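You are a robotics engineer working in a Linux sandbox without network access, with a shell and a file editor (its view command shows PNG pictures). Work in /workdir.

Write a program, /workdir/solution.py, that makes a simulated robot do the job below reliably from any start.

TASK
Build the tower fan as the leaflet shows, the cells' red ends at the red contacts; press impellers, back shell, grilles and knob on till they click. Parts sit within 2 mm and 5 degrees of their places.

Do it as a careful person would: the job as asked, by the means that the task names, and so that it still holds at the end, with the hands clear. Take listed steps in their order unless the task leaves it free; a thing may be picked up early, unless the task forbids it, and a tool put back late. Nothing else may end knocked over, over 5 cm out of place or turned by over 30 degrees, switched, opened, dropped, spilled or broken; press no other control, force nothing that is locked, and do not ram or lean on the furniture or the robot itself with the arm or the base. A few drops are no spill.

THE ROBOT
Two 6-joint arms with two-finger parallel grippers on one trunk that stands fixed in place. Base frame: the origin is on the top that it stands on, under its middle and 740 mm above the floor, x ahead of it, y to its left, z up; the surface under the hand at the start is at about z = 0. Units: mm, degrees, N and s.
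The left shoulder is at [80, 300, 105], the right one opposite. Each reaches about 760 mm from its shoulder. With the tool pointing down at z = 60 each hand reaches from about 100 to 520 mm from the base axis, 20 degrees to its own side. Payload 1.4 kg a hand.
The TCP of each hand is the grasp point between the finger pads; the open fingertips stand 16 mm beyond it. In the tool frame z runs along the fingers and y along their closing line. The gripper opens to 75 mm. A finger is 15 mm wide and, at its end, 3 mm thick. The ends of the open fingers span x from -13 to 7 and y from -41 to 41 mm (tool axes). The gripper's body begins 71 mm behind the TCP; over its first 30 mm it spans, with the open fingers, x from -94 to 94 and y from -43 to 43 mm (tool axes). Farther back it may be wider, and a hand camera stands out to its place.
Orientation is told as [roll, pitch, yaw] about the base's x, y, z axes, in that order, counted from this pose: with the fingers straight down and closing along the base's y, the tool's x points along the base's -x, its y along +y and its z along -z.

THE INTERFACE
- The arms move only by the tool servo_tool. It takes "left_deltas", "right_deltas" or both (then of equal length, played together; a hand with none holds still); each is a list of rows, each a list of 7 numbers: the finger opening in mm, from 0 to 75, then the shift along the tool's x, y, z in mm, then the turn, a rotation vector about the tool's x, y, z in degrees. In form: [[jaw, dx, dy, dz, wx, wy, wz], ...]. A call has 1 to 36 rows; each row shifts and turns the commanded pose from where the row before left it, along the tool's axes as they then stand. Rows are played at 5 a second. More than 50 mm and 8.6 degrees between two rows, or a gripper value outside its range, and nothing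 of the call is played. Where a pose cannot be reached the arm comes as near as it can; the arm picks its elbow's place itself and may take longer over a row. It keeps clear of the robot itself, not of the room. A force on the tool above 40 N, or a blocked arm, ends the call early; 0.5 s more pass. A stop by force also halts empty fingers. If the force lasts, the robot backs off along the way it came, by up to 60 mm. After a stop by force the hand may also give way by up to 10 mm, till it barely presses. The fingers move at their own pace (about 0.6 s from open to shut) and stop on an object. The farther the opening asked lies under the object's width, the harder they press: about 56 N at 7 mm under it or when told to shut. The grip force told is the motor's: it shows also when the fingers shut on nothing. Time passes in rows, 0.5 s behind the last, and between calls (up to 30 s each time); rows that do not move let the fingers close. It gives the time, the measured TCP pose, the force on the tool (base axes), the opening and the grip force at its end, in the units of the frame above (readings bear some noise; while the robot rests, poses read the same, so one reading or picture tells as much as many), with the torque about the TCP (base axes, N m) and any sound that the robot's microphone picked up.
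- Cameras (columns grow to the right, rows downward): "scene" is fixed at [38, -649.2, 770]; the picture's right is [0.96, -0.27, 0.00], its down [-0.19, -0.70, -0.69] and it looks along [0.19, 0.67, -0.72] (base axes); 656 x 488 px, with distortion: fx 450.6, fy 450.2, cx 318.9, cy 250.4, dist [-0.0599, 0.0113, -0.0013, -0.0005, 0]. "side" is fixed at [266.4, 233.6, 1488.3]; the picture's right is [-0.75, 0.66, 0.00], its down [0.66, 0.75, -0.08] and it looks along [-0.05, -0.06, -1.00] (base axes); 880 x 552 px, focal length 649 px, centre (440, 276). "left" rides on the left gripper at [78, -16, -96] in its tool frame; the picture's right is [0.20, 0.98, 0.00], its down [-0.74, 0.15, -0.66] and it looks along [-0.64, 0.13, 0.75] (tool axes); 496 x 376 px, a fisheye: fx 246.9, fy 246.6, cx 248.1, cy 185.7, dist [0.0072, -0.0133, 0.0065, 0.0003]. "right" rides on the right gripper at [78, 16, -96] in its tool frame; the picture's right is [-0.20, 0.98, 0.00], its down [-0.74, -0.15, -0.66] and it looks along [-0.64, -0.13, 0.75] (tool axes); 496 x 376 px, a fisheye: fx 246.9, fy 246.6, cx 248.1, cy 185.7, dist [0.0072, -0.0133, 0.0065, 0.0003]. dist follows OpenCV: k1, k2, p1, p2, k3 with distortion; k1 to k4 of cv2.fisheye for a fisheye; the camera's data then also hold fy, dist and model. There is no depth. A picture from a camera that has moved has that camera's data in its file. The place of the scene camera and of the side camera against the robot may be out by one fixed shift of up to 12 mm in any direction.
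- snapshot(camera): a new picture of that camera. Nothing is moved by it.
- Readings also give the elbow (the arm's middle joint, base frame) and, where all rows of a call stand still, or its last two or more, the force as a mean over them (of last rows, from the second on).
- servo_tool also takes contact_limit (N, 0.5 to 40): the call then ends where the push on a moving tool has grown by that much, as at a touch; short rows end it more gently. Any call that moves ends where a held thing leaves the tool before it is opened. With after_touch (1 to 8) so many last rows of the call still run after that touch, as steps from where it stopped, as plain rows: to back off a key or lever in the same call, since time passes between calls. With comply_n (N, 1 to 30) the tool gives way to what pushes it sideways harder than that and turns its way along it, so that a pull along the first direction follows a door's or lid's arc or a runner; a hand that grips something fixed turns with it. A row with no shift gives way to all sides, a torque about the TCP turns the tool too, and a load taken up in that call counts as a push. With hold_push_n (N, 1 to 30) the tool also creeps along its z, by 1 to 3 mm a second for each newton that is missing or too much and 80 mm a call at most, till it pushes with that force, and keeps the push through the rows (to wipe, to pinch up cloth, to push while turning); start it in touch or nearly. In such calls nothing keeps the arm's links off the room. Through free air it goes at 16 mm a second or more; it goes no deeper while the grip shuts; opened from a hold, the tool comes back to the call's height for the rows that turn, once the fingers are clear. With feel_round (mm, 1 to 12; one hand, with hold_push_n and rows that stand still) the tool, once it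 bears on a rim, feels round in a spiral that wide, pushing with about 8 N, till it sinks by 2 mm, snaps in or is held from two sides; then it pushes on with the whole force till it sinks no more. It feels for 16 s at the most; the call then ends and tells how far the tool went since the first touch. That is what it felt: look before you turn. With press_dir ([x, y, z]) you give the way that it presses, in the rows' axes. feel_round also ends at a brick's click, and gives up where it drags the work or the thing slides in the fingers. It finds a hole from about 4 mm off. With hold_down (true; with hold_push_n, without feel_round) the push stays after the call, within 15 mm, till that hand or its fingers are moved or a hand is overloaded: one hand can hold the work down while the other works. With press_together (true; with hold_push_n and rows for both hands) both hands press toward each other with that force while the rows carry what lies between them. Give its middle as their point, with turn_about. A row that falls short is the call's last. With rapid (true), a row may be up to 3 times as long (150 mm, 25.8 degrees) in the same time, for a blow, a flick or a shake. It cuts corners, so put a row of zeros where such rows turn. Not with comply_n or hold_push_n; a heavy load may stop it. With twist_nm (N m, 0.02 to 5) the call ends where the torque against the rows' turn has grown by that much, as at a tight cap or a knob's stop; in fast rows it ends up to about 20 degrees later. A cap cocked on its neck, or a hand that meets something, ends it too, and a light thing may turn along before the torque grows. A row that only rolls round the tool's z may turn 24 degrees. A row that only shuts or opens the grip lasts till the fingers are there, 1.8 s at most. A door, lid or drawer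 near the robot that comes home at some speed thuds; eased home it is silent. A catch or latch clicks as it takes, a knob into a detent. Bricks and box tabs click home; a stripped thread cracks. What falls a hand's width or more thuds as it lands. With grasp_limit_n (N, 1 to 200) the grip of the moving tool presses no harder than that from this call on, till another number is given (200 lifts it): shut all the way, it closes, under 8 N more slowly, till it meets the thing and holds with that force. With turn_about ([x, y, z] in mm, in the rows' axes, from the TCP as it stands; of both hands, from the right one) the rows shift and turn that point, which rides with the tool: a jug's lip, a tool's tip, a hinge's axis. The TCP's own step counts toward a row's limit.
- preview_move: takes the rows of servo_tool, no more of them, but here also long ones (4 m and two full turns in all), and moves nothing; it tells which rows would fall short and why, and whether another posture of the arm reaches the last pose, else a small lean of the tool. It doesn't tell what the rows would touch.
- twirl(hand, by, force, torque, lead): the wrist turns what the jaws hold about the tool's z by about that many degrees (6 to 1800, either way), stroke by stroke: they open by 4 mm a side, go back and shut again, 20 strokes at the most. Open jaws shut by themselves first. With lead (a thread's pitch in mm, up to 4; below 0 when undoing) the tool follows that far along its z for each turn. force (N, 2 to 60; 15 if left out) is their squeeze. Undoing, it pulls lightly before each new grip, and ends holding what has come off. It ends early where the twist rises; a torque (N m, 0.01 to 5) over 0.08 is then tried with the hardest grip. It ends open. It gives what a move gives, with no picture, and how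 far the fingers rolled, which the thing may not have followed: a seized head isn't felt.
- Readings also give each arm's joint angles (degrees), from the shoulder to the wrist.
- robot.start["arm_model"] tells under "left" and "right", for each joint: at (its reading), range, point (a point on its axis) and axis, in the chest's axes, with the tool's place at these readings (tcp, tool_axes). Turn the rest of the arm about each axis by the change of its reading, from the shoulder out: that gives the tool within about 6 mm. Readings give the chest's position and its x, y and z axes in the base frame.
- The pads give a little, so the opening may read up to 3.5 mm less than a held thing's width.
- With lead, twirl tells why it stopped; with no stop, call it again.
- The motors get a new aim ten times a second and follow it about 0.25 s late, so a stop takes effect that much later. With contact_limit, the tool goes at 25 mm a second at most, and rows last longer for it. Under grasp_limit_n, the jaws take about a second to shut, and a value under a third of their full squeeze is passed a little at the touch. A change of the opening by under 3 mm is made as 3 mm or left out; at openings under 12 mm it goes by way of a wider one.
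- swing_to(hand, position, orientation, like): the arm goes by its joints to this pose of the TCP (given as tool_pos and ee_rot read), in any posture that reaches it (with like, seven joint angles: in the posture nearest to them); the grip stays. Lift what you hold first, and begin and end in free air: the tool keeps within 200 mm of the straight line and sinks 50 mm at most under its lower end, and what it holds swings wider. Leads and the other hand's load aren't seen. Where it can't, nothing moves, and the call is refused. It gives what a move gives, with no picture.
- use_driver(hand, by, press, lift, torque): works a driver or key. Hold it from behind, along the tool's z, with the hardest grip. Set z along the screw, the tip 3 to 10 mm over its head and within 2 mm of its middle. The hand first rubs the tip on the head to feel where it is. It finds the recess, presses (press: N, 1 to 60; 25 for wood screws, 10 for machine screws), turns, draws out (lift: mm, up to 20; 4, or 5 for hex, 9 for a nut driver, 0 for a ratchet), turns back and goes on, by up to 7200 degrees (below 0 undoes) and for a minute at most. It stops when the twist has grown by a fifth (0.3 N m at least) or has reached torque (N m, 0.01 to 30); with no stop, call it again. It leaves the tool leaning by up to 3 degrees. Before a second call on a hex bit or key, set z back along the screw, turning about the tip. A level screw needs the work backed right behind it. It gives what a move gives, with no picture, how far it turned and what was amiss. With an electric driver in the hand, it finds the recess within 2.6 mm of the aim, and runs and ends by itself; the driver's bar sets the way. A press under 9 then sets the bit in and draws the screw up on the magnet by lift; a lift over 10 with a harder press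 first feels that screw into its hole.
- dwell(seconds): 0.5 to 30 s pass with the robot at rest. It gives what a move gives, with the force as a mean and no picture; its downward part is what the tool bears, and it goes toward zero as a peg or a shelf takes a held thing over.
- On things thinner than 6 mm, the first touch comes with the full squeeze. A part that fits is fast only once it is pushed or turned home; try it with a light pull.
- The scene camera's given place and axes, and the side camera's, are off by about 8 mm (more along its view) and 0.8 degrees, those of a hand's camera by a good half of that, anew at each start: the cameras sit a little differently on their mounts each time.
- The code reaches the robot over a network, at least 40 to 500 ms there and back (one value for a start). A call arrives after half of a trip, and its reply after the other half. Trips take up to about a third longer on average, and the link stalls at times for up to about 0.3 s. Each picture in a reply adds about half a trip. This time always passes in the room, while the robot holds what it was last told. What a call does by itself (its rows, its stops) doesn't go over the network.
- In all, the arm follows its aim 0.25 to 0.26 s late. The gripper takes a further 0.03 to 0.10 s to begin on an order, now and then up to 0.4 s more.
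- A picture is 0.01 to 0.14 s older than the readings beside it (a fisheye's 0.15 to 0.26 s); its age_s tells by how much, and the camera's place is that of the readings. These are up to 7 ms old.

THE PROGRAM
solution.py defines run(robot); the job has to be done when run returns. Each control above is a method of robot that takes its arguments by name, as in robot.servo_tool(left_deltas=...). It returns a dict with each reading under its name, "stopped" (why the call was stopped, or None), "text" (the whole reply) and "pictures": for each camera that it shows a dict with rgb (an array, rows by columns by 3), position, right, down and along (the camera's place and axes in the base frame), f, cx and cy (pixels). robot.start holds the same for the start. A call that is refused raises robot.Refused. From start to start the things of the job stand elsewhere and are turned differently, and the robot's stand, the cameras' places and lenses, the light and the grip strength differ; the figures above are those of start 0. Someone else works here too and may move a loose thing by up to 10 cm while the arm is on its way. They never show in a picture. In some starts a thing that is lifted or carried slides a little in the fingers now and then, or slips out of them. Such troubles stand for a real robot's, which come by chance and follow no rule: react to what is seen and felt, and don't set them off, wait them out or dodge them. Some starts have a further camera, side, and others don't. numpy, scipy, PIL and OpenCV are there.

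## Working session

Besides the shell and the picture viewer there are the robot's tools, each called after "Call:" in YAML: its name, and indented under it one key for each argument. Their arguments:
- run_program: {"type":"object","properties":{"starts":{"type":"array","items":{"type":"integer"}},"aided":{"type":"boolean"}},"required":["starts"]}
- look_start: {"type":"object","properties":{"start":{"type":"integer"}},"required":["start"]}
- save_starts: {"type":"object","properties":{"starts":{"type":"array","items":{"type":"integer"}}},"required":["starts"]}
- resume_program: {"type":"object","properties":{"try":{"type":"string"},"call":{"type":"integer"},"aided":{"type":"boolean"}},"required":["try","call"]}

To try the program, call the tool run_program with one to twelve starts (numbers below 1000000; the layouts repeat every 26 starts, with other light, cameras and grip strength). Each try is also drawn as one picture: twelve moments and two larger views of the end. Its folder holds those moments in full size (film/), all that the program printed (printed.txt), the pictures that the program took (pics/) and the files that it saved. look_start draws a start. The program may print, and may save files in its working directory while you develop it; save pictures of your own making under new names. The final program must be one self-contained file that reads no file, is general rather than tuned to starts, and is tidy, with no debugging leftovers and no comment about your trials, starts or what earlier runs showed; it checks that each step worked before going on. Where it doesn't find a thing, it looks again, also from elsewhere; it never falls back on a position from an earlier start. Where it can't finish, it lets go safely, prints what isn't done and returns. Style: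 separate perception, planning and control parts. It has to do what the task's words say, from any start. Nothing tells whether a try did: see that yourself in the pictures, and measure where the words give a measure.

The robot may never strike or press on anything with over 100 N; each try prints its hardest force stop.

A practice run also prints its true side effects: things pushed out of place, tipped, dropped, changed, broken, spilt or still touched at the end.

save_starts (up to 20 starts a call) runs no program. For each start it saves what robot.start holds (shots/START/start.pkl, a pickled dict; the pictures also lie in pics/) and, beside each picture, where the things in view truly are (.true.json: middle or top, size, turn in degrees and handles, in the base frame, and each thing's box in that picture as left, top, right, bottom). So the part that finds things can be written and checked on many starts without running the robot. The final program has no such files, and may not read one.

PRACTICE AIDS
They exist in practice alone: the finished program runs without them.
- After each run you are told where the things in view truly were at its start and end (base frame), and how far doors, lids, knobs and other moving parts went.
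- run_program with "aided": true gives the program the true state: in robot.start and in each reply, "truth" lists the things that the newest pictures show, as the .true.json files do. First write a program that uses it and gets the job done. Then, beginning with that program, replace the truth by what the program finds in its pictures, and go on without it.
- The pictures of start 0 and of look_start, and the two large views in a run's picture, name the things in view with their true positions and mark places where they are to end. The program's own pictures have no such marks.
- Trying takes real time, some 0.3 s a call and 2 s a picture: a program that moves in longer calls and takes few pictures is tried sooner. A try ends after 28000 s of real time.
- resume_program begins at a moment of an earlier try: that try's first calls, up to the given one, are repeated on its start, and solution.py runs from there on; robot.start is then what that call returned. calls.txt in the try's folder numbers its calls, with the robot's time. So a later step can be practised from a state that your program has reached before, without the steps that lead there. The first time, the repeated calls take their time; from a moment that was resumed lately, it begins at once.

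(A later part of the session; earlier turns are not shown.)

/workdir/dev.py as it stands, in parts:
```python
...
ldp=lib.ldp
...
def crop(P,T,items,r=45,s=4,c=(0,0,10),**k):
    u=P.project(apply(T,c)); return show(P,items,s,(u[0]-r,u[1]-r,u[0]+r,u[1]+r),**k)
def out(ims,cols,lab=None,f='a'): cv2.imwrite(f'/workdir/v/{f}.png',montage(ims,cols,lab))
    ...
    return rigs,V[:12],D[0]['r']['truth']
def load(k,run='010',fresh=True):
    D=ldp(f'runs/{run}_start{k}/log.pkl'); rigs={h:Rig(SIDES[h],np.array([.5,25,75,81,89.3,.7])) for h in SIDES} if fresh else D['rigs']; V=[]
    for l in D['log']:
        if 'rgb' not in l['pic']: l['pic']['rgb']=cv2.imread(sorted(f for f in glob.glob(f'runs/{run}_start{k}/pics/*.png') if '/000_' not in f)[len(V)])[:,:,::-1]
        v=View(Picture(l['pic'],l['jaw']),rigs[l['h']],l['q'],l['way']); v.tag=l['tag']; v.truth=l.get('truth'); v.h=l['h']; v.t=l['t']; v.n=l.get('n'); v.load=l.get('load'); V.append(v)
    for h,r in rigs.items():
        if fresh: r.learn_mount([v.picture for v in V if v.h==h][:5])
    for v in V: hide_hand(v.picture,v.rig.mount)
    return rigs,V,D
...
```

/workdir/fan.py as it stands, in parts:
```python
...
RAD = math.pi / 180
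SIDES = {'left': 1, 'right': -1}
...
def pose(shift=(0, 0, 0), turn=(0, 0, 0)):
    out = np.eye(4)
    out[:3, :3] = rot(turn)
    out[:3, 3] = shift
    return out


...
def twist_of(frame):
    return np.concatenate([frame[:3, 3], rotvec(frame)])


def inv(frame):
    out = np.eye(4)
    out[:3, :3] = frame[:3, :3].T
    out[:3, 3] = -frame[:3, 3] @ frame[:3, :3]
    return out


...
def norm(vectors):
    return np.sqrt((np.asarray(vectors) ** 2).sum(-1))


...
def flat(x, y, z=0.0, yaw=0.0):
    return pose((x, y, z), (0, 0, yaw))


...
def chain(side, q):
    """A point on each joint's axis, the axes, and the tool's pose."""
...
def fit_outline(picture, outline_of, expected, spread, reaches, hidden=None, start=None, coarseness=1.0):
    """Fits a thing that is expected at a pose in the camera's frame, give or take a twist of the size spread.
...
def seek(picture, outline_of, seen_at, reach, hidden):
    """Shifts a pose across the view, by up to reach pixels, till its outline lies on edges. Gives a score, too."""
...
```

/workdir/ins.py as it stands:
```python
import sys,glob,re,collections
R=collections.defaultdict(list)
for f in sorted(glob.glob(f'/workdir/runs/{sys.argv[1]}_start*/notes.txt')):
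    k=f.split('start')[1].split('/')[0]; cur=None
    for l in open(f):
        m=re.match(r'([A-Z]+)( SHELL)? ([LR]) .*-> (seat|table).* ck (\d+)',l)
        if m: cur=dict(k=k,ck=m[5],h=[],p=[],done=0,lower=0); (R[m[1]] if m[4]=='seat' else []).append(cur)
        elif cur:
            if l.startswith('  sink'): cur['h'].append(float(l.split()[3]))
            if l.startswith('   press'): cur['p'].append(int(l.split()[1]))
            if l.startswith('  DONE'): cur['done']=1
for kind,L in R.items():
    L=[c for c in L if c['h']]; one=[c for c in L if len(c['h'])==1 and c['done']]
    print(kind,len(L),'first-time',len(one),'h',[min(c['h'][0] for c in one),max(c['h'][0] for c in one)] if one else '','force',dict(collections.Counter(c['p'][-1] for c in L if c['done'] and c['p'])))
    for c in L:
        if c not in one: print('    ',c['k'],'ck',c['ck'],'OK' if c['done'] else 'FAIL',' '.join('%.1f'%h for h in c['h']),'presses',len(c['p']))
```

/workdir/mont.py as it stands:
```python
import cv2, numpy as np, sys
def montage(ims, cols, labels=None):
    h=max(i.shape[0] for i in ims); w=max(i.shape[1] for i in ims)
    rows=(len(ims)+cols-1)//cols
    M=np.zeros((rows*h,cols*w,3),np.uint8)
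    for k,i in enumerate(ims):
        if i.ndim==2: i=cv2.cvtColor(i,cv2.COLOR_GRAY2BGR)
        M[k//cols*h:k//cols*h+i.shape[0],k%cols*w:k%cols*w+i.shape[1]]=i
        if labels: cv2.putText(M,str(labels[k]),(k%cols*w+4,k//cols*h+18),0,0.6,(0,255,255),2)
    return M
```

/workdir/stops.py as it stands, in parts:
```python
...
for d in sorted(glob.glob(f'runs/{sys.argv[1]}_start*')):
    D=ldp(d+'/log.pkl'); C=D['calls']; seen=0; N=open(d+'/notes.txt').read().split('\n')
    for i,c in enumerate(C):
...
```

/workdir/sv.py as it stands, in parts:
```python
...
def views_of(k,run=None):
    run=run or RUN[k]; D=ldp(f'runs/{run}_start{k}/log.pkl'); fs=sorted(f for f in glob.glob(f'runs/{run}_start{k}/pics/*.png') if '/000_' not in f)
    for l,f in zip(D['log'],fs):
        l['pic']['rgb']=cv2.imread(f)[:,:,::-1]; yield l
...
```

```bash
cd /workdir && cat > t.py <<'E'
from dev import *
for k in [int(d.split('start')[1]) for d in glob.glob('runs/013_start*')]:
    D=ldp(f'runs/013_start{k}/log.pkl'); C=[c for c in D['calls'] if 'aim' in c]; prev={}; o=[]
    for c in C:
        p=prev.get(c['h'])
        if p is not None and c['tag']=='trim':
            for j in (3,4):
                lead=c['aim'][j]-c['bias'][j]-p['q'][j]
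                if abs(lead)>1.6 and abs(c['q'][j]-p['q'][j])<.05: o.append((c['n'],j+1,round(lead,1),round(c['tool'][2,3]),int(c['q'][3]),int(c['q'][4])))
        prev[c['h']]=c
    print(k,len(o),o[::3])
E
python3 t.py; grep -B3 -A3 "trim 12" runs/013_start*/notes.txt | cut -d/ -f2,3 | cut -c5-130 | sed 's/notes.txt//' | head -50
```

```text
14 0 []
10 0 []
4 0 []
3 0 []
18 0 []
7 0 []
6 0 []
9 0 []
2 0 []
5 69 [(267, 4, np.float64(-1.6), 72, 62, 91), (270, 4, np.float64(-2.0), 71, 62, 91), (272, 5, np.float64(-1.6), 72, 62, 91), (274, 5, np.float64(-1.7), 72, 62, 91), (281, 4, np.float64(-1.8), 72, 62, 90), (284, 5, np.float64(-1.8), 72, 62, 90), (287, 4, np.float64(-2.4), 72, 62, 90), (297, 4, np.float64(-2.0), 72, 62, 90), (299, 5, np.float64(-2.0), 72, 62, 90), (308, 4, np.float64(-1.7), 73, 62, 90), (312, 4, np.float64(-2.0), 73, 62, 90), (336, 5, np.float64(-1.8), 72, 62, 90), (338, 5, np.float64(-2.0), 72, 62, 90), (346, 5, np.float64(-1.9), 72, 62, 90), (348, 4, np.float64(-2.0), 72, 62, 90), (351, 4, np.float64(-2.2), 72, 62, 90), (356, 5, np.float64(-1.6), 72, 62, 90), (358, 4, np.float64(-1.9), 72, 62, 90), (359, 5, np.float64(-1.9), 72, 62, 90), (363, 5, np.float64(-2.5), 72, 62, 90), (370, 5, np.float64(-1.8), 72, 62, 89), (372, 4, np.float64(-1.9), 72, 62, 89), (375, 4, np.float64(-2.3), 72, 62, 89)]
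1 0 []
0 0 []
start0/-   trim 2 [0.9 1.0 -0.4] [0.2 0.0 0.2]
start0/-   load 406 w 16.10 0.98 0.63 [-1.1 0.1 2.1 -0.0 -1.8 0.3]
start0/-   asm 0.92 0.45 [-0.2 0.7 0.9 0.3 -0.2 0.1]
start0/:   trim 12 [0.9 0.4 0.6] [-0.5 -0.7 0.1]
start0/-   load 419 w 16.10 0.99 0.63 [-1.1 0.1 2.1 -0.0 -1.9 0.2]
start0/-   asm 0.92 0.40 [0.3 0.1 1.0 0.2 -0.3 -0.1]
start0/-   trim 1 [-0.9 -1.2 -0.1] [-0.3 -0.2 -0.0]

start0/-  sink 4 h 8.74 13.95 [-0.1 -0.7 8.7 0.0 -0.2 0.3] [-1.1 0.9 6.1]
start0/-   load 436 w 16.10 0.68 0.65 [-0.1 1.1 -0.3 -0.0 -0.6 1.9]
start0/-   asm 0.90 0.42 [0.6 -0.1 1.2 0.3 -0.2 -0.1]
start0/:   trim 12 [-3.2 -0.7 -0.3] [-1.0 0.4 -0.2]
start0/-   load 449 w 16.10 0.66 0.65 [-0.3 1.1 -0.1 -0.0 -0.6 2.0]
start0/-   asm 0.88 0.45 [0.8 -0.2 0.9 0.2 -0.2 -0.1]
start0/-   trim 6 [-1.1 -0.2 -0.2] [-0.4 0.0 -0.3]

start0/-   trim 8 [2.4 -1.5 0.0] [-0.0 -0.4 0.2]
start0/-   load 485 w 16.10 0.68 0.64 [-0.3 1.2 -0.1 -0.0 -0.6 2.3]
start0/-   asm 0.91 0.47 [0.6 0.1 0.9 0.2 -0.2 -0.1]
start0/:   trim 12 [0.1 -1.3 0.1] [-0.3 -0.3 0.2]
start0/-   load 498 w 16.10 0.68 0.65 [-0.3 1.2 -0.1 -0.0 -0.5 2.2]
start0/-   asm 0.90 0.47 [0.6 -0.2 0.9 0.3 -0.2 -0.1]
start0/-   trim 5 [-0.5 -0.5 0.2] [-0.3 -0.1 0.2]

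start10/-   trim 3 [-1.3 -0.5 -0.0] [-0.1 -0.1 -0.0]
start10/-   load 270 w 34.60 0.53 0.81 [-2.9 0.2 1.2 -0.0 -0.3 -2.1]
start10/-   asm 0.96 0.33 [0.4 0.1 -0.5 0.6 0.1 -0.0]
start10/:   trim 12 [0.4 -1.0 -0.0] [-0.4 0.7 -0.0]
start10/-  sink 6 h 1.44 12.21 [0.3 -0.7 1.4 0.2 -0.2 -0.0] [1.0 0.2 7.4]
start10/-   press 14 dz -1.48 [1.9 -0.6 13.3]
start10/-    heard snap 290

start18/-   trim 6 [1.1 0.6 0.0] [0.0 0.0 0.0]
start18/-   load 477 w 16.30 1.00 0.63 [1.8 -0.2 0.6 0.0 -0.1 -0.3]
start18/-   asm 0.91 0.32 [-0.1 -0.6 -0.1 0.1 0.1 0.0]
start18/:   trim 12 [-1.0 -0.1 -0.2] [1.7 0.5 -0.1]
start18/-  sink 3 h 12.66 19.43 [0.3 -1.3 12.7 -3.3 -1.1 0.3] [-2.6 -2.4 3.9]
start18/-   load 494 w 16.30 0.96 0.63 [2.1 0.0 1.4 -0.0 0.2 -0.3]
start18/-   asm 0.96 0.31 [-0.1 0.2 0.1 0.4 0.1 0.1]

start18/-   trim 7 [1.4 -0.1 -0.1] [0.1 0.0 -0.1]
start18/-   load 593 w 12.90 0.97 0.90 [-0.9 0.4 0.5 -0.1 -0.1 -0.0]
start18/-   asm 0.98 0.13 [-0.0 -1.5 -0.0 -0.0 0.0 -0.1]
start18/:   trim 12 [-0.4 0.4 -0.0] [-0.6 -0.4 -0.0]
start18/-   load 606 w 12.90 0.96 0.90 [-1.0 0.4 0.6 -0.1 -0.1 0.0]
start18/-   asm 0.98 0.14 [-0.0 -1.2 0.4 -0.0 -0.0 -0.1]
start18/:   trim 12 [-0.6 -0.4 -0.1] [1.1 0.2 -0.0]
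start18/-   load 619 w 12.90 0.84 0.90 [-1.0 0.3 0.6 -0.1 -0.2 0.1]
start18/-   asm 0.98 0.15 [0.1 0.8 -0.3 0.0 0.1 0.1]
start18/-   trim 2 [3.0 0.1 0.0] [0.1 -0.3 0.0]
```

```bash
cd /workdir && python3 ins.py 013; awk '/^IMPELLER/{c++} c==2' runs/013_start5/notes.txt | head -44 | cut -c1-130
```

```text
MOTOR 33 first-time 30 h [-1.41, 0.98] force {5: 33}
     14 ck 44 OK 14.8 14.5 -0.3 presses 1
     4 ck 83 OK 17.3 15.2 -0.4 presses 1
     5 ck 117 OK 15.7 0.8 presses 1
IMPELLER 29 first-time 23 h [-0.18, 2.21] force {18: 22, 22: 3}
     1 ck 131 OK 9.0 6.8 0.9 presses 2
     5 ck 188 FAIL 9.8 10.0 6.4 10.3 6.6 8.8 6.7 7.2 7.8 4.0 presses 0
     5 ck 434 FAIL 9.0 8.0 8.0 8.4 10.5 8.3 9.1 6.7 9.6 -0.8 presses 0
     5 ck 581 FAIL 9.6 8.4 9.7 8.9 8.2 10.7 8.5 10.2 7.1 -0.5 presses 0
     5 ck 699 OK 7.8 0.3 presses 2
     9 ck 221 FAIL 7.2 7.9 7.5 8.8 7.3 7.5 10.9 8.1 9.7 -0.1 presses 0
DUCT 21 first-time 17 h [-0.88, 1.49] force {5: 19}
     9 ck 362 OK 4.1 0.2 presses 1
     9 ck 401 FAIL 6.1 5.2 7.5 5.1 7.4 6.9 6.2 4.4 8.3 1.2 presses 0
     9 ck 581 FAIL 5.7 6.6 5.7 6.8 6.7 7.2 8.3 7.3 5.5 0.3 presses 0
     9 ck 711 OK 6.1 4.5 7.4 0.2 presses 1
CELL 9 first-time 6 h [-0.0, 0.78] force {5: 9}
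     0 ck 356 OK 11.8 11.4 12.3 8.7 8.5 7.8 0.5 presses 1
     18 ck 441 OK 12.7 1.2 presses 1
     7 ck 382 OK 12.3 12.1 0.9 presses 1
BOARD 4 first-time 4 h [-1.26, 0.16] force {5: 4}
BACK 4 first-time 3 h [0.49, 1.61] force {22: 2, 26: 2}
     0 ck 597 OK 3.9 3.6 1.0 presses 3
GRILLE 11 first-time 11 h [0.47, 3.37] force {22: 10, 26: 1}
KNOB 2 first-time 2 h [1.21, 1.26] force {18: 2}
IMPELLER L [162.3 490.0 0.0] -> seat [61.5 0.0] yaw 30 0 lean 0 roll 0 ease 41 ck 188 t 331
  seen [163.2 491.8 -0.0] truth [-4.8 -1.4 7.0] z[0.0, 15.0] tilt 0 yaw -104.0
  seen [163.0 491.8 -0.1] truth [-4.6 -1.5 7.0] z[0.0, 15.0] tilt 0 yaw -104.0
  lower 1 [-0.0 0.1 -1.1] [2.2 -0.4 2.9]
   load 197 w 33.80 0.93 0.75 [-0.2 0.6 0.4 -0.1 -0.3 0.7]
   load 199 w 30.80 0.56 0.73 [-0.3 -0.0 -2.3 -0.4 0.2 9.1]
   asm 0.96 0.40 [-0.6 0.1 -0.1 0.1 0.3 0.3]
  settle 0 [2.2 -0.2 -0.8 -0.1 -0.0 0.1]
   load 201 w 30.80 0.65 0.73 [0.2 -0.1 -2.3 -0.4 0.1 11.2]
   asm 0.97 0.42 [-0.1 0.1 -0.3 0.2 0.2 0.0]
   trim 2 [0.6 -3.0 -0.0] [-0.2 0.2 -0.0]
   load 204 w 30.60 0.70 0.73 [0.2 -0.1 -2.5 -0.4 0.1 11.0]
   asm 0.97 0.41 [0.4 0.1 0.2 0.1 0.2 0.0]
  sink 3 h 9.85 11.78 [-0.1 0.2 9.9 -0.0 -0.6 0.2] [-3.5 3.0 3.0]
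   load 208 w 30.60 0.64 0.73 [0.2 -0.2 -2.3 -0.4 0.1 11.2]
   asm 0.96 0.41 [-0.2 -0.0 -0.6 0.2 0.2 -0.0]
   trim 8 [-0.1 -1.0 -0.0] [-0.3 -0.2 -0.0]
   load 217 w 30.60 0.68 0.71 [0.1 -0.1 -2.3 -0.4 0.1 11.0]
   asm 0.96 0.41 [0.1 -0.1 -0.1 0.0 0.1 0.1]
  sink 2 h 9.99 10.89 [-0.6 0.7 10.0 -0.1 -0.8 0.3] [-3.5 4.5 2.4]
   load 220 w 30.60 0.69 0.73 [0.0 -0.0 -2.3 -0.4 0.1 11.1]
   asm 0.96 0.41 [-0.3 0.1 -0.7 0.0 0.2 0.1]
   trim 6 [-0.4 1.5 -0.0] [0.5 0.2 -0.0]
   load 227 w 30.60 0.73 0.72 [0.1 0.1 -2.5 -0.4 0.1 11.1]
   asm 0.97 0.41 [-0.3 0.3 0.0 0.4 0.3 -0.1]
  sink 3 h 6.39 10.95 [-0.3 -1.0 6.4 -1.3 -0.0 0.4] [-1.6 3.1 1.3]
   load 232 w 30.60 0.73 0.71 [0.2 0.0 -2.5 -0.4 0.1 11.2]
   asm 0.98 0.42 [0.2 0.5 -0.2 0.2 0.3 0.0]
   trim 5 [0.4 -2.5 -0.0] [0.4 -0.1 -0.0]
   load 238 w 30.60 0.70 0.74 [0.2 -0.2 -2.6 -0.4 0.1 10.8]
   asm 0.97 0.41 [-0.1 -0.2 -0.4 0.2 0.4 -0.1]
  sink 3 h 10.30 13.19 [0.4 0.6 10.3 0.1 -0.5 0.3] [-3.9 4.6 2.7]
   load 242 w 30.60 0.74 0.74 [0.1 0.1 -2.5 -0.4 0.1 11.0]
   asm 0.95 0.41 [0.3 -0.5 -0.7 0.1 0.2 -0.0]
   trim 9 [-2.7 -0.3 -0.0] [-0.5 0.2 -0.0]
   load 252 w 30.60 0.73 0.74 [0.2 0.1 -2.8 -0.4 0.2 10.8]
   asm 0.93 0.41 [0.4 -0.7 -0.3 0.6 0.1 -0.1]
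   trim 4 [-1.2 0.2 -0.0] [-0.4 -0.4 -0.0]
   load 257 w 30.60 0.76 0.72 [0.2 0.0 -2.6 -0.4 0.2 10.6]
   asm 0.97 0.41 [0.3 0.2 -0.2 0.6 0.2 -0.1]
  sink 3 h 6.56 10.74 [-2.4 -1.1 6.6 -2.0 -0.2 0.6] [-4.2 4.5 1.7]
   load 262 w 30.60 0.66 0.73 [0.1 -0.0 -2.4 -0.4 0.1 10.9]
   asm 0.95 0.42 [0.1 0.6 0.0 0.7 0.2 0.0]
   trim 12 [1.5 -3.5 -0.0] [-0.3 -1.4 -0.0]
```

```bash
cd /workdir && cat > t.py <<'E'
from dev import *
rigs,V,D=load(5,'013',False)
ims=[];lab=[]
for v in V:
    if v.load and v.load[0]=='impeller' and v.n in (197,199,204,227,443,445):
        m=v.rig.mount; G=inv(m)@v.load[1]; P=v.picture
        best=[]
        for yaw in (0,-13,13,26):
          for tilt in (0,-8,8):
            E=inv(m)@pose(turn=(0,tilt,0))@v.load[1]@flat(0,0,0,yaw)
            st=seek(P,impeller_outline,E,14,P.hidden)[1]
            f=fit_outline(P,impeller_outline,E,(5,5,3,3,3,8),(6,5,4,3,2,2,2),start=st)
            best.append((f.support,f))
        best.sort(key=lambda b:-b[0])
        print(v.n,v.picture.jaw,[(round(s,2),twist_of(inv(G)@f.seen_at).round(1).tolist()) for s,f in best[:3]])
        ims.append(crop(P,G,[(best[0][1].seen_at,impeller_outline)],r=55,s=4)); lab.append(str(v.n))
out(ims,3,lab)
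E
python3 t.py
```

```text
197 33.8 [(np.float64(0.07), [0.5, 1.1, 0.2, -0.0, 0.1, 11.9]), (np.float64(0.06), [-0.3, -0.4, 0.3, -3.2, 7.5, 13.5]), (np.float64(0.05), [1.2, 2.4, 0.3, 3.1, -7.3, 12.0])]
199 30.8 [(np.float64(0.0), [0.0, 0.0, 0.0, 0.0, 0.0, 0.0]), (np.float64(0.0), [2.3, 1.3, 0.4, 3.9, -7.0, -0.0]), (np.float64(0.0), [-2.3, -1.3, -0.0, -3.9, 7.0, 0.0])]
204 30.6 [(np.float64(0.0), [-0.0, 0.0, -0.0, 0.0, 0.0, 0.0]), (np.float64(0.0), [2.3, 1.3, 0.4, 3.9, -7.0, -0.0]), (np.float64(0.0), [-2.3, -1.3, -0.0, -3.9, 7.0, 0.0])]
227 30.6 [(np.float64(0.26), [1.3, -5.1, -2.7, -0.8, 1.1, -6.7]), (np.float64(0.22), [-2.8, -8.5, -1.4, -3.0, 7.0, 12.8]), (np.float64(0.21), [-5.0, -9.6, -1.0, -3.2, 6.1, -5.7])]
443 34.4 [(np.float64(0.36), [-10.0, -7.3, -0.8, 0.9, 9.4, -6.9]), (np.float64(0.35), [-9.3, -7.2, -1.2, 1.8, 9.1, -3.5]), (np.float64(0.25), [-5.6, -7.2, -2.0, 0.6, 0.7, 3.0])]
445 34.4 [(np.float64(0.32), [-9.9, -6.8, -1.2, 1.8, 9.9, -7.3]), (np.float64(0.32), [-8.4, -6.8, -2.3, 2.5, 10.0, -2.6]), (np.float64(0.26), [-3.6, -6.4, -1.0, -0.4, 0.4, 17.2])]
```

View /workdir/v/a.png

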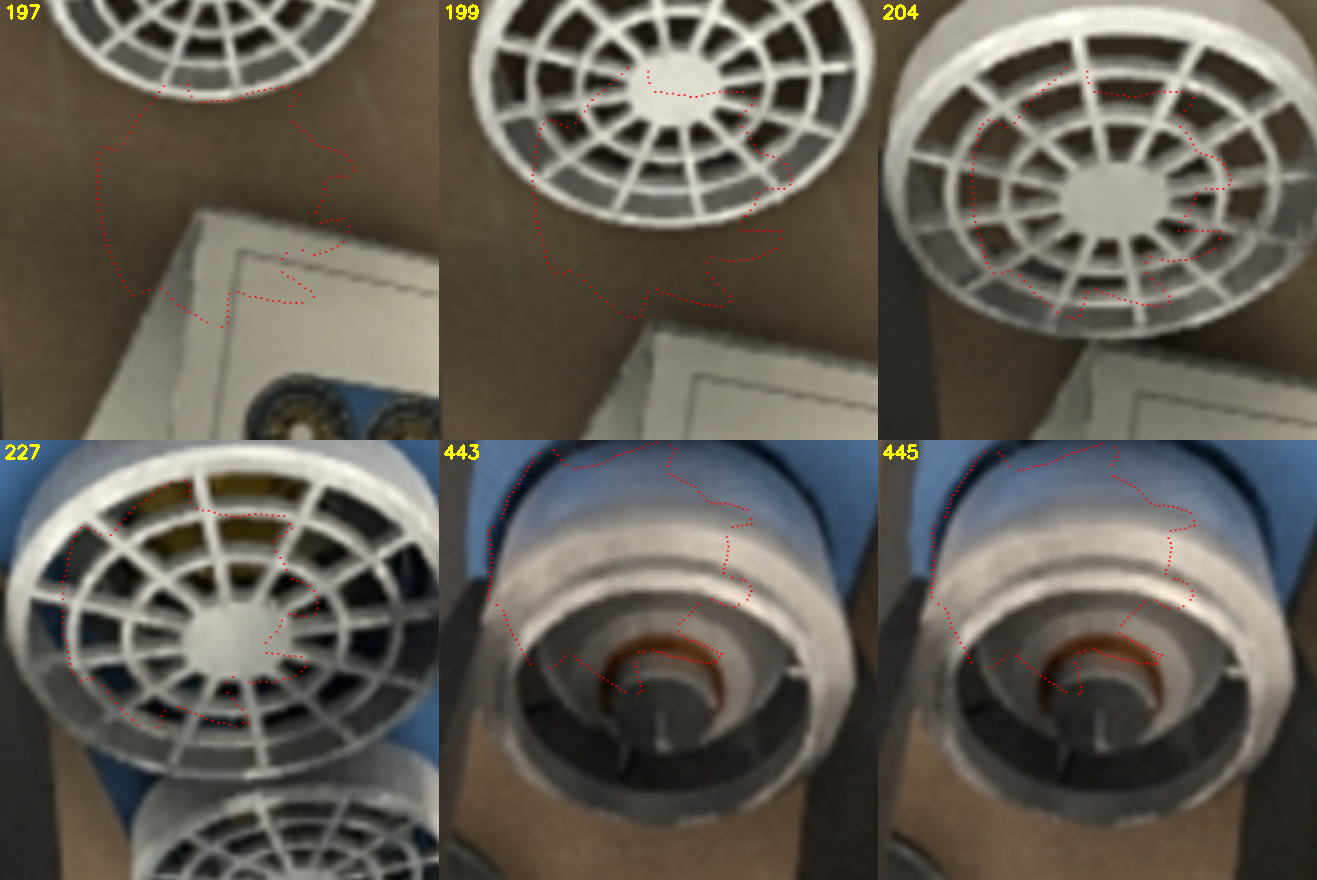

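```bash
cd /workdir && ls runs/013_start5/pics/*.png | wc -l; ls runs/013_start5/pics/ | grep png | sed -n '1,8p;95,125p' | tr '\n' ' '; tail -1 runs/013_start5/notes.txt
```

```text
255
000_left.png 000_right.png 000_scene.png 000_side.png 002_left.png 005_left.png 008_left.png 010_left.png 157_left.png 159_left.png 162_left.png 164_left.png 169_left.png 172_left.png 174_left.png 181_left.png 185_left.png 189_left.png 191_left.png 197_left.png 199_left.png 201_left.png 204_left.png 212_left.png 216_left.png 219_left.png 221_left.png 227_left.png 229_left.png 231_left.png 234_left.png 239_left.png 248_left.png 251_left.png 259_left.png 264_left.png 270_left.png 275_left.png 285_left.png END t 1705.00 calls 1170 pics 251 cpu 88
```

```bash
cd /workdir && python3 - <<'E'
s=open('dev.py').read()
s=s.replace("""cv2.imread(sorted(f for f in glob.glob(f'runs/{run}_start{k}/pics/*.png') if '/000_' not in f)[len(V)])""","""cv2.imread(fs[len(V)])""")
s=s.replace("""    for l in D['log']:
        if 'rgb'""","""    fs=picfiles(k,run)[-len(D['log']):]
    for l in D['log']:
        if 'rgb'""")
s=s.replace("def load(k,","def picfiles(k,run): return sorted((f for f in glob.glob(f'runs/{run}_start{k}/pics/*.png') if '/000_' not in f),key=lambda f:int(f.split('/')[-1].split('_')[0]))\ndef load(k,")
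open('dev.py','w').write(s)
s=open('sv.py').read()
s=s.replace("fs=sorted(f for f in glob.glob(f'runs/{run}_start{k}/pics/*.png') if '/000_' not in f)","fs=picfiles(k,run)")
open('sv.py','w').write(s)
E
python3 t.py
```

```text
197 33.8 [(np.float64(0.96), [-0.3, 0.5, 0.7, -0.5, -0.9, 0.6]), (np.float64(0.96), [-0.9, -0.1, 1.5, -1.9, 0.0, 0.1]), (np.float64(0.95), [-0.6, 0.2, 1.1, -1.2, 0.0, 0.6])]
199 30.8 [(np.float64(0.82), [1.6, 0.5, -4.5, -2.9, -1.0, 9.9]), (np.float64(0.81), [2.2, 1.3, -5.9, -1.5, -3.4, 8.4]), (np.float64(0.8), [1.1, 0.2, -3.9, -3.3, 0.9, 10.2])]
204 30.6 [(np.float64(0.89), [1.7, 0.6, -4.7, -3.1, -1.8, 9.1]), (np.float64(0.89), [2.2, 1.1, -5.7, -1.9, -3.9, 8.7]), (np.float64(0.88), [2.3, 1.3, -6.0, -1.5, -4.0, 8.8])]
227 30.6 [(np.float64(0.94), [2.3, 1.3, -6.0, -1.8, -3.2, 8.7]), (np.float64(0.93), [2.5, 1.5, -6.3, -1.4, -3.2, 9.1]), (np.float64(0.93), [1.9, 1.0, -5.3, -2.1, -1.4, 9.7])]
443 34.4 [(np.float64(0.94), [-0.7, 0.4, 0.5, -0.2, 0.2, 0.1]), (np.float64(0.94), [-0.2, 0.5, -0.1, -0.5, -1.5, -0.6]), (np.float64(0.94), [-1.0, 0.4, 0.8, 0.2, 1.4, 0.2])]
445 34.4 [(np.float64(0.82), [-0.8, 0.3, 0.4, -0.2, 0.7, -1.2]), (np.float64(0.81), [-0.2, 0.5, -0.5, 0.3, -0.7, -1.0]), (np.float64(0.81), [-1.0, 0.3, 0.6, 0.2, 1.3, -0.7])]
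```

View /workdir/v/a.png

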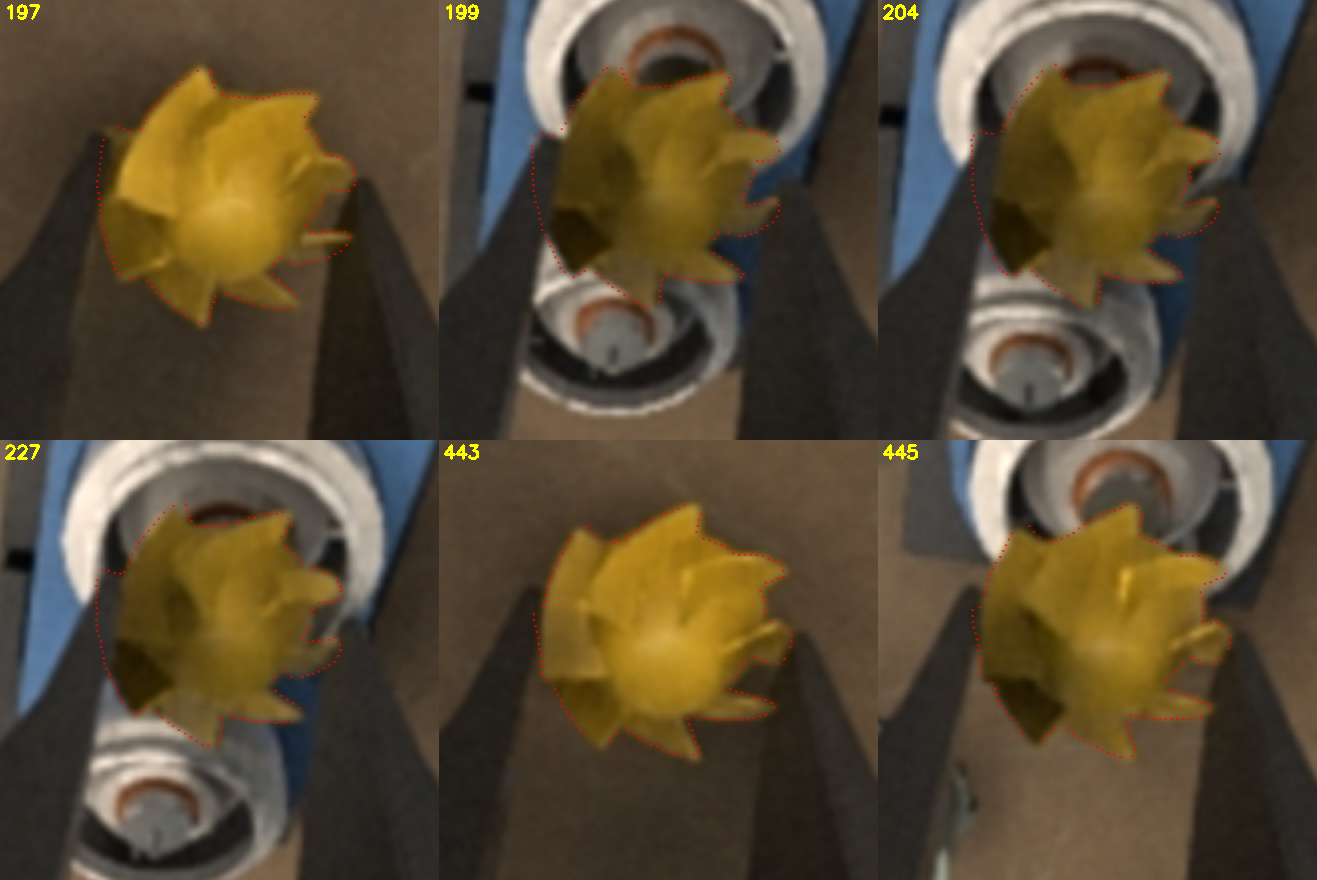

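```bash
cd /workdir && cat > t.py <<'E'
from dev import *
for k,a,b in((5,446,480),(9,415,440)):
    D=ldp(f'runs/013_start{k}/log.pkl'); C=[c for c in D['calls'] if 'aim' in c and a<=c['n']<=b]; p=None
    for c in C:
        r=c['reply']
        if p is not None and c['tag']!='trim': print(c['n'],c['tag'][:6],c['tool'][:3,3].round(1),'lag',(c['aim']-c['bias']-c['q']).round(1),'dq',(c['q']-p['q']).round(1),np.array(r[c['h']+'_ft_force']))
        p=c
    print(c['q'])
E
python3 t.py; awk '/ck 434/{c=1} c' runs/013_start5/notes.txt | head -22 | cut -c1-110 | grep -v load
```

```text
447 settle [278.5 -14.   75.1] lag [-0.3  1.4  0.6 -0.6  0.9  0.5] dq [ 0.  -0.3  0.6 -0.4 -0.2  0.2] [ 0.  -0.9  3.2]
454 sink [279.4 -16.1  72.9] lag [ 0.   2.1 -0.2  0.2  0.1  0. ] dq [-0.   0.4  0.2 -0.2 -0.1 -0. ] [-0.1 -0.5  1.5]
455 sink [279.2 -15.9  71. ] lag [ 0.   1.7 -0.  -0.   0.   0. ] dq [-0.   0.3  0.   0.  -0.  -0. ] [-0.1  1.7  1.7]
456 sink [279.2 -15.9  70.9] lag [ 0.   1.6 -0.   0.   0.  -0. ] dq [-0.  0.  0. -0. -0.  0.] [-1.3  0.8  1.5]
457 sink [279.2 -15.8  70.8] lag [ 0.   1.6 -0.  -0.  -0.   0. ] dq [-0.  0.  0.  0.  0. -0.] [-1.8  0.7  1.9]
458 insert [280.2 -14.8  72.2] lag [ 0.6 -1.4  0.3  0.6  0.8 -0.5] dq [ 0.3 -0.  -0.3  0.5  0.5 -0.5] [ 3.1 -4.8  0.5]
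[ 60.67  32.68  73.31  68.31  90.12 -28.01]
416 settle [279.3  48.   78.6] lag [-0.2 -1.2  0.2 -0.2  0.8  0.8] dq [-0.1 -0.4  1.1 -0.9  0.  -0.2] [1.4 4.5 0.4]
417 settle [280.3  48.7  83. ] lag [-0.2 -1.2  1.3 -0.9  0.7  0.8] dq [-0.1 -0.  -1.   0.7  0.1  0. ] [4.3 7.3 2.4]
418 insert [279.3  47.2  67. ] lag [ 0.5 -1.   0.4 -0.5  0.1  0.6] dq [ 0.4 -0.4  4.3 -3.7 -0.1  0.2] [6.5 9.3 2. ]
434 sink [277.9  49.4  66.8] lag [-0.1  1.5 -0.1  0.2 -0.  -0. ] dq [ 0.1  0.2  0.1 -0.2  0.   0. ] [-4.3 -6.4 -1.2]
435 sink [278.   49.4  66. ] lag [ 0.   1.5  0.1 -0.  -0.   0. ] dq [-0.   0.  -0.1  0.   0.  -0. ] [-3.8 -5.8 -0.9]
436 insert [279.3  51.1  75.8] lag [ 0.4  1.7 -0.7  0.8  0.7 -0. ] dq [ 0.5 -0.  -2.   1.6  0.8  0. ] [-4.7 -9.3 -3.1]
[ 61.57  39.73  61.39  75.59  87.59 -27.14]
IMPELLER L [163.9 494.0 0.0] -> seat [123.5 0.0] yaw 0 0 lean 0 roll 0 ease 41 ck 434 t 669
  seen [165.3 496.6 -0.1] truth [-4.9 -0.4 7.0] z[0.0, 15.0] tilt 0 yaw -94.0
  seen [164.9 496.4 -0.2] truth [-4.5 -0.5 7.0] z[0.0, 15.0] tilt 0 yaw -94.0
  lower 1 [1.3 0.8 0.1] [0.2 -0.3 2.6]
   asm 0.98 0.34 [-1.3 -0.2 -0.1 0.1 -0.0 0.2]
  settle 1 [0.2 -0.9 -1.3 0.1 -0.3 -0.1]
   asm 0.97 0.32 [-0.3 -0.5 -0.5 0.2 -0.0 -0.1]
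   trim 2 [0.2 -2.1 -0.0] [0.2 -0.5 -0.0]
   asm 0.98 0.32 [0.1 0.1 -0.0 0.2 -0.1 -0.1]
   trim 1 [0.6 -0.8 -0.0] [-0.4 0.2 -0.0]
   asm 0.97 0.32 [-0.1 0.2 0.0 0.3 -0.1 -0.1]
  sink 4 h 8.96 13.44 [0.6 0.3 9.0 -0.5 -0.2 0.4] [-1.8 0.7 1.9]
   asm 0.98 0.31 [-0.4 -0.3 0.8 0.2 -0.2 0.1]
   trim 8 [-1.2 -1.6 0.0] [-0.3 -0.1 0.0]
   asm 0.97 0.31 [-0.3 -0.7 0.4 0.2 -0.2 0.0]
```

```bash
cd /workdir && cat > t.py <<'E'
from dev import *
rows=[];still=[]
for k in [int(d.split('start')[1]) for d in glob.glob('runs/013_start*')]:
    D=ldp(f'runs/013_start{k}/log.pkl'); C=[c for c in D['calls'] if 'aim' in c]; prev={}
    for c in C:
        p=prev.get(c['h']); prev[c['h']]=c
        if p is None or c['reply'].get('stopped') or c['tag'] not in('take','insert','let_go','lower','settle','put_down','','look_past'): continue
        s=SIDES[c['h']]; P,ax,T=chain(s,c['q'])
        r2=norm(P[4,:2]-P[1,:2])*.6+.4*np.sin(c['q'][1]*RAD)*264; r3=norm(P[4,:2]-P[2,:2])
        rows.append((k,s,r2,r3,*(c['q']-p['q']),*(c['aim']-c['q']),*c['way'],c['rows'],*(c['aim']-p['aim'])))
R=np.array(rows); dq=R[:,4:10]; lag=R[:,10:16]; way=R[:,16:22]
for j in (0,1,2,3,4):
  for sg in (1,-1):
    o=[]
    for lo,hi in((0,80),(80,150),(150,220),(220,290),(290,500)):
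        m=(R[:,2]>=lo)&(R[:,2]<hi)&(dq[:,j]*sg>.8)&(way[:,j]*sg>.9)&(R[:,22]<9)
        o.append('%.2f±%.2f(%d)'%(np.median(lag[m,j]),lag[m,j].std(),m.sum()) if m.sum()>3 else '-')
    print('J',j+1,sg,*o)
for j in (1,2):
  print('per start',j+1,[(int(k),*[round(np.median(lag[(R[:,0]==k)&(dq[:,j]*sg>.8)&(way[:,j]*sg>.9)&(R[:,22]<9),j]),2).item() for sg in(1,-1)]) for k in np.unique(R[:,0])])
  for sg in (1,-1):
    print('stuck max lag',j+1,sg,[ (round(np.percentile(lag[m,j]*sg,95),2).item(),int(m.sum())) for lo,hi in((0,80),(80,150),(150,220),(220,290),(290,500)) for m in [(R[:,2]>=lo)&(R[:,2]<hi)&(abs(dq[:,j])<.1)&(lag[:,j]*sg>.7)] if m.sum()])
E
python3 t.py
```

```text
J 1 1 0.60±2.11(6) 0.38±0.26(9) 0.32±0.10(6) 0.40±0.25(7) 0.38±2.23(9)
J 1 -1 - -0.34±0.26(22) -0.13±0.24(9) -0.49±3.17(12) -0.35±0.16(25)
J 2 1 0.70±0.54(15) 0.51±0.29(70) 0.77±0.27(68) 0.99±0.27(49) 1.19±0.66(54)
J 2 -1 -0.44±1.71(14) -0.85±0.77(68) -1.03±0.30(60) -1.26±0.72(29) -1.71±2.45(27)
J 3 1 0.73±2.16(23) 0.82±0.35(96) 0.77±0.32(104) 0.90±1.02(107) 0.91±1.12(219)
J 3 -1 -1.21±0.31(7) -1.01±0.25(73) -1.07±0.35(69) -1.06±0.34(56) -0.95±0.85(169)
J 4 1 0.84±0.24(8) 0.69±0.19(79) 0.72±0.22(68) 0.68±0.27(53) 0.67±1.19(168)
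J 4 -1 -0.89±2.22(22) -0.81±0.40(91) -0.76±0.23(105) -0.87±1.47(108) -0.92±0.57(214)
J 5 1 - 0.68±0.57(11) 0.73±0.32(7) 0.74±0.20(8) 0.69±0.28(26)
J 5 -1 -0.78±0.08(4) -0.76±0.22(16) - - -0.64±0.13(5)
per start 2 [(0, 0.8, -1.21), (1, 0.7, -0.85), (2, 0.94, -0.94), (3, 1.34, -1.18), (4, 0.93, -1.31), (5, 0.4, -1.05), (6, 1.0, -0.75), (7, 0.83, -0.92), (9, 0.79, -1.08), (10, 0.69, -1.24), (14, 1.59, 0.08), (18, 1.09, -0.83)]
stuck max lag 2 1 [(1.68, 1), (5.04, 15), (1.11, 5), (3.58, 19), (1.6, 50)]
stuck max lag 2 -1 [(1.33, 4), (1.66, 6), (1.9, 48)]
per start 3 [(0, 0.85, -0.9), (1, 0.73, -1.22), (2, 1.19, -1.01), (3, 1.1, -1.34), (4, 0.57, -0.94), (5, 0.83, -1.15), (6, 0.51, -1.23), (7, 1.12, -0.77), (9, 0.89, -0.98), (10, 0.59, -1.09), (14, 0.46, -1.62), (18, 0.63, -1.11)]
stuck max lag 3 1 [(6.85, 15), (1.27, 3), (3.76, 4)]
stuck max lag 3 -1 [(0.78, 1), (1.68, 2), (1.49, 3)]
```

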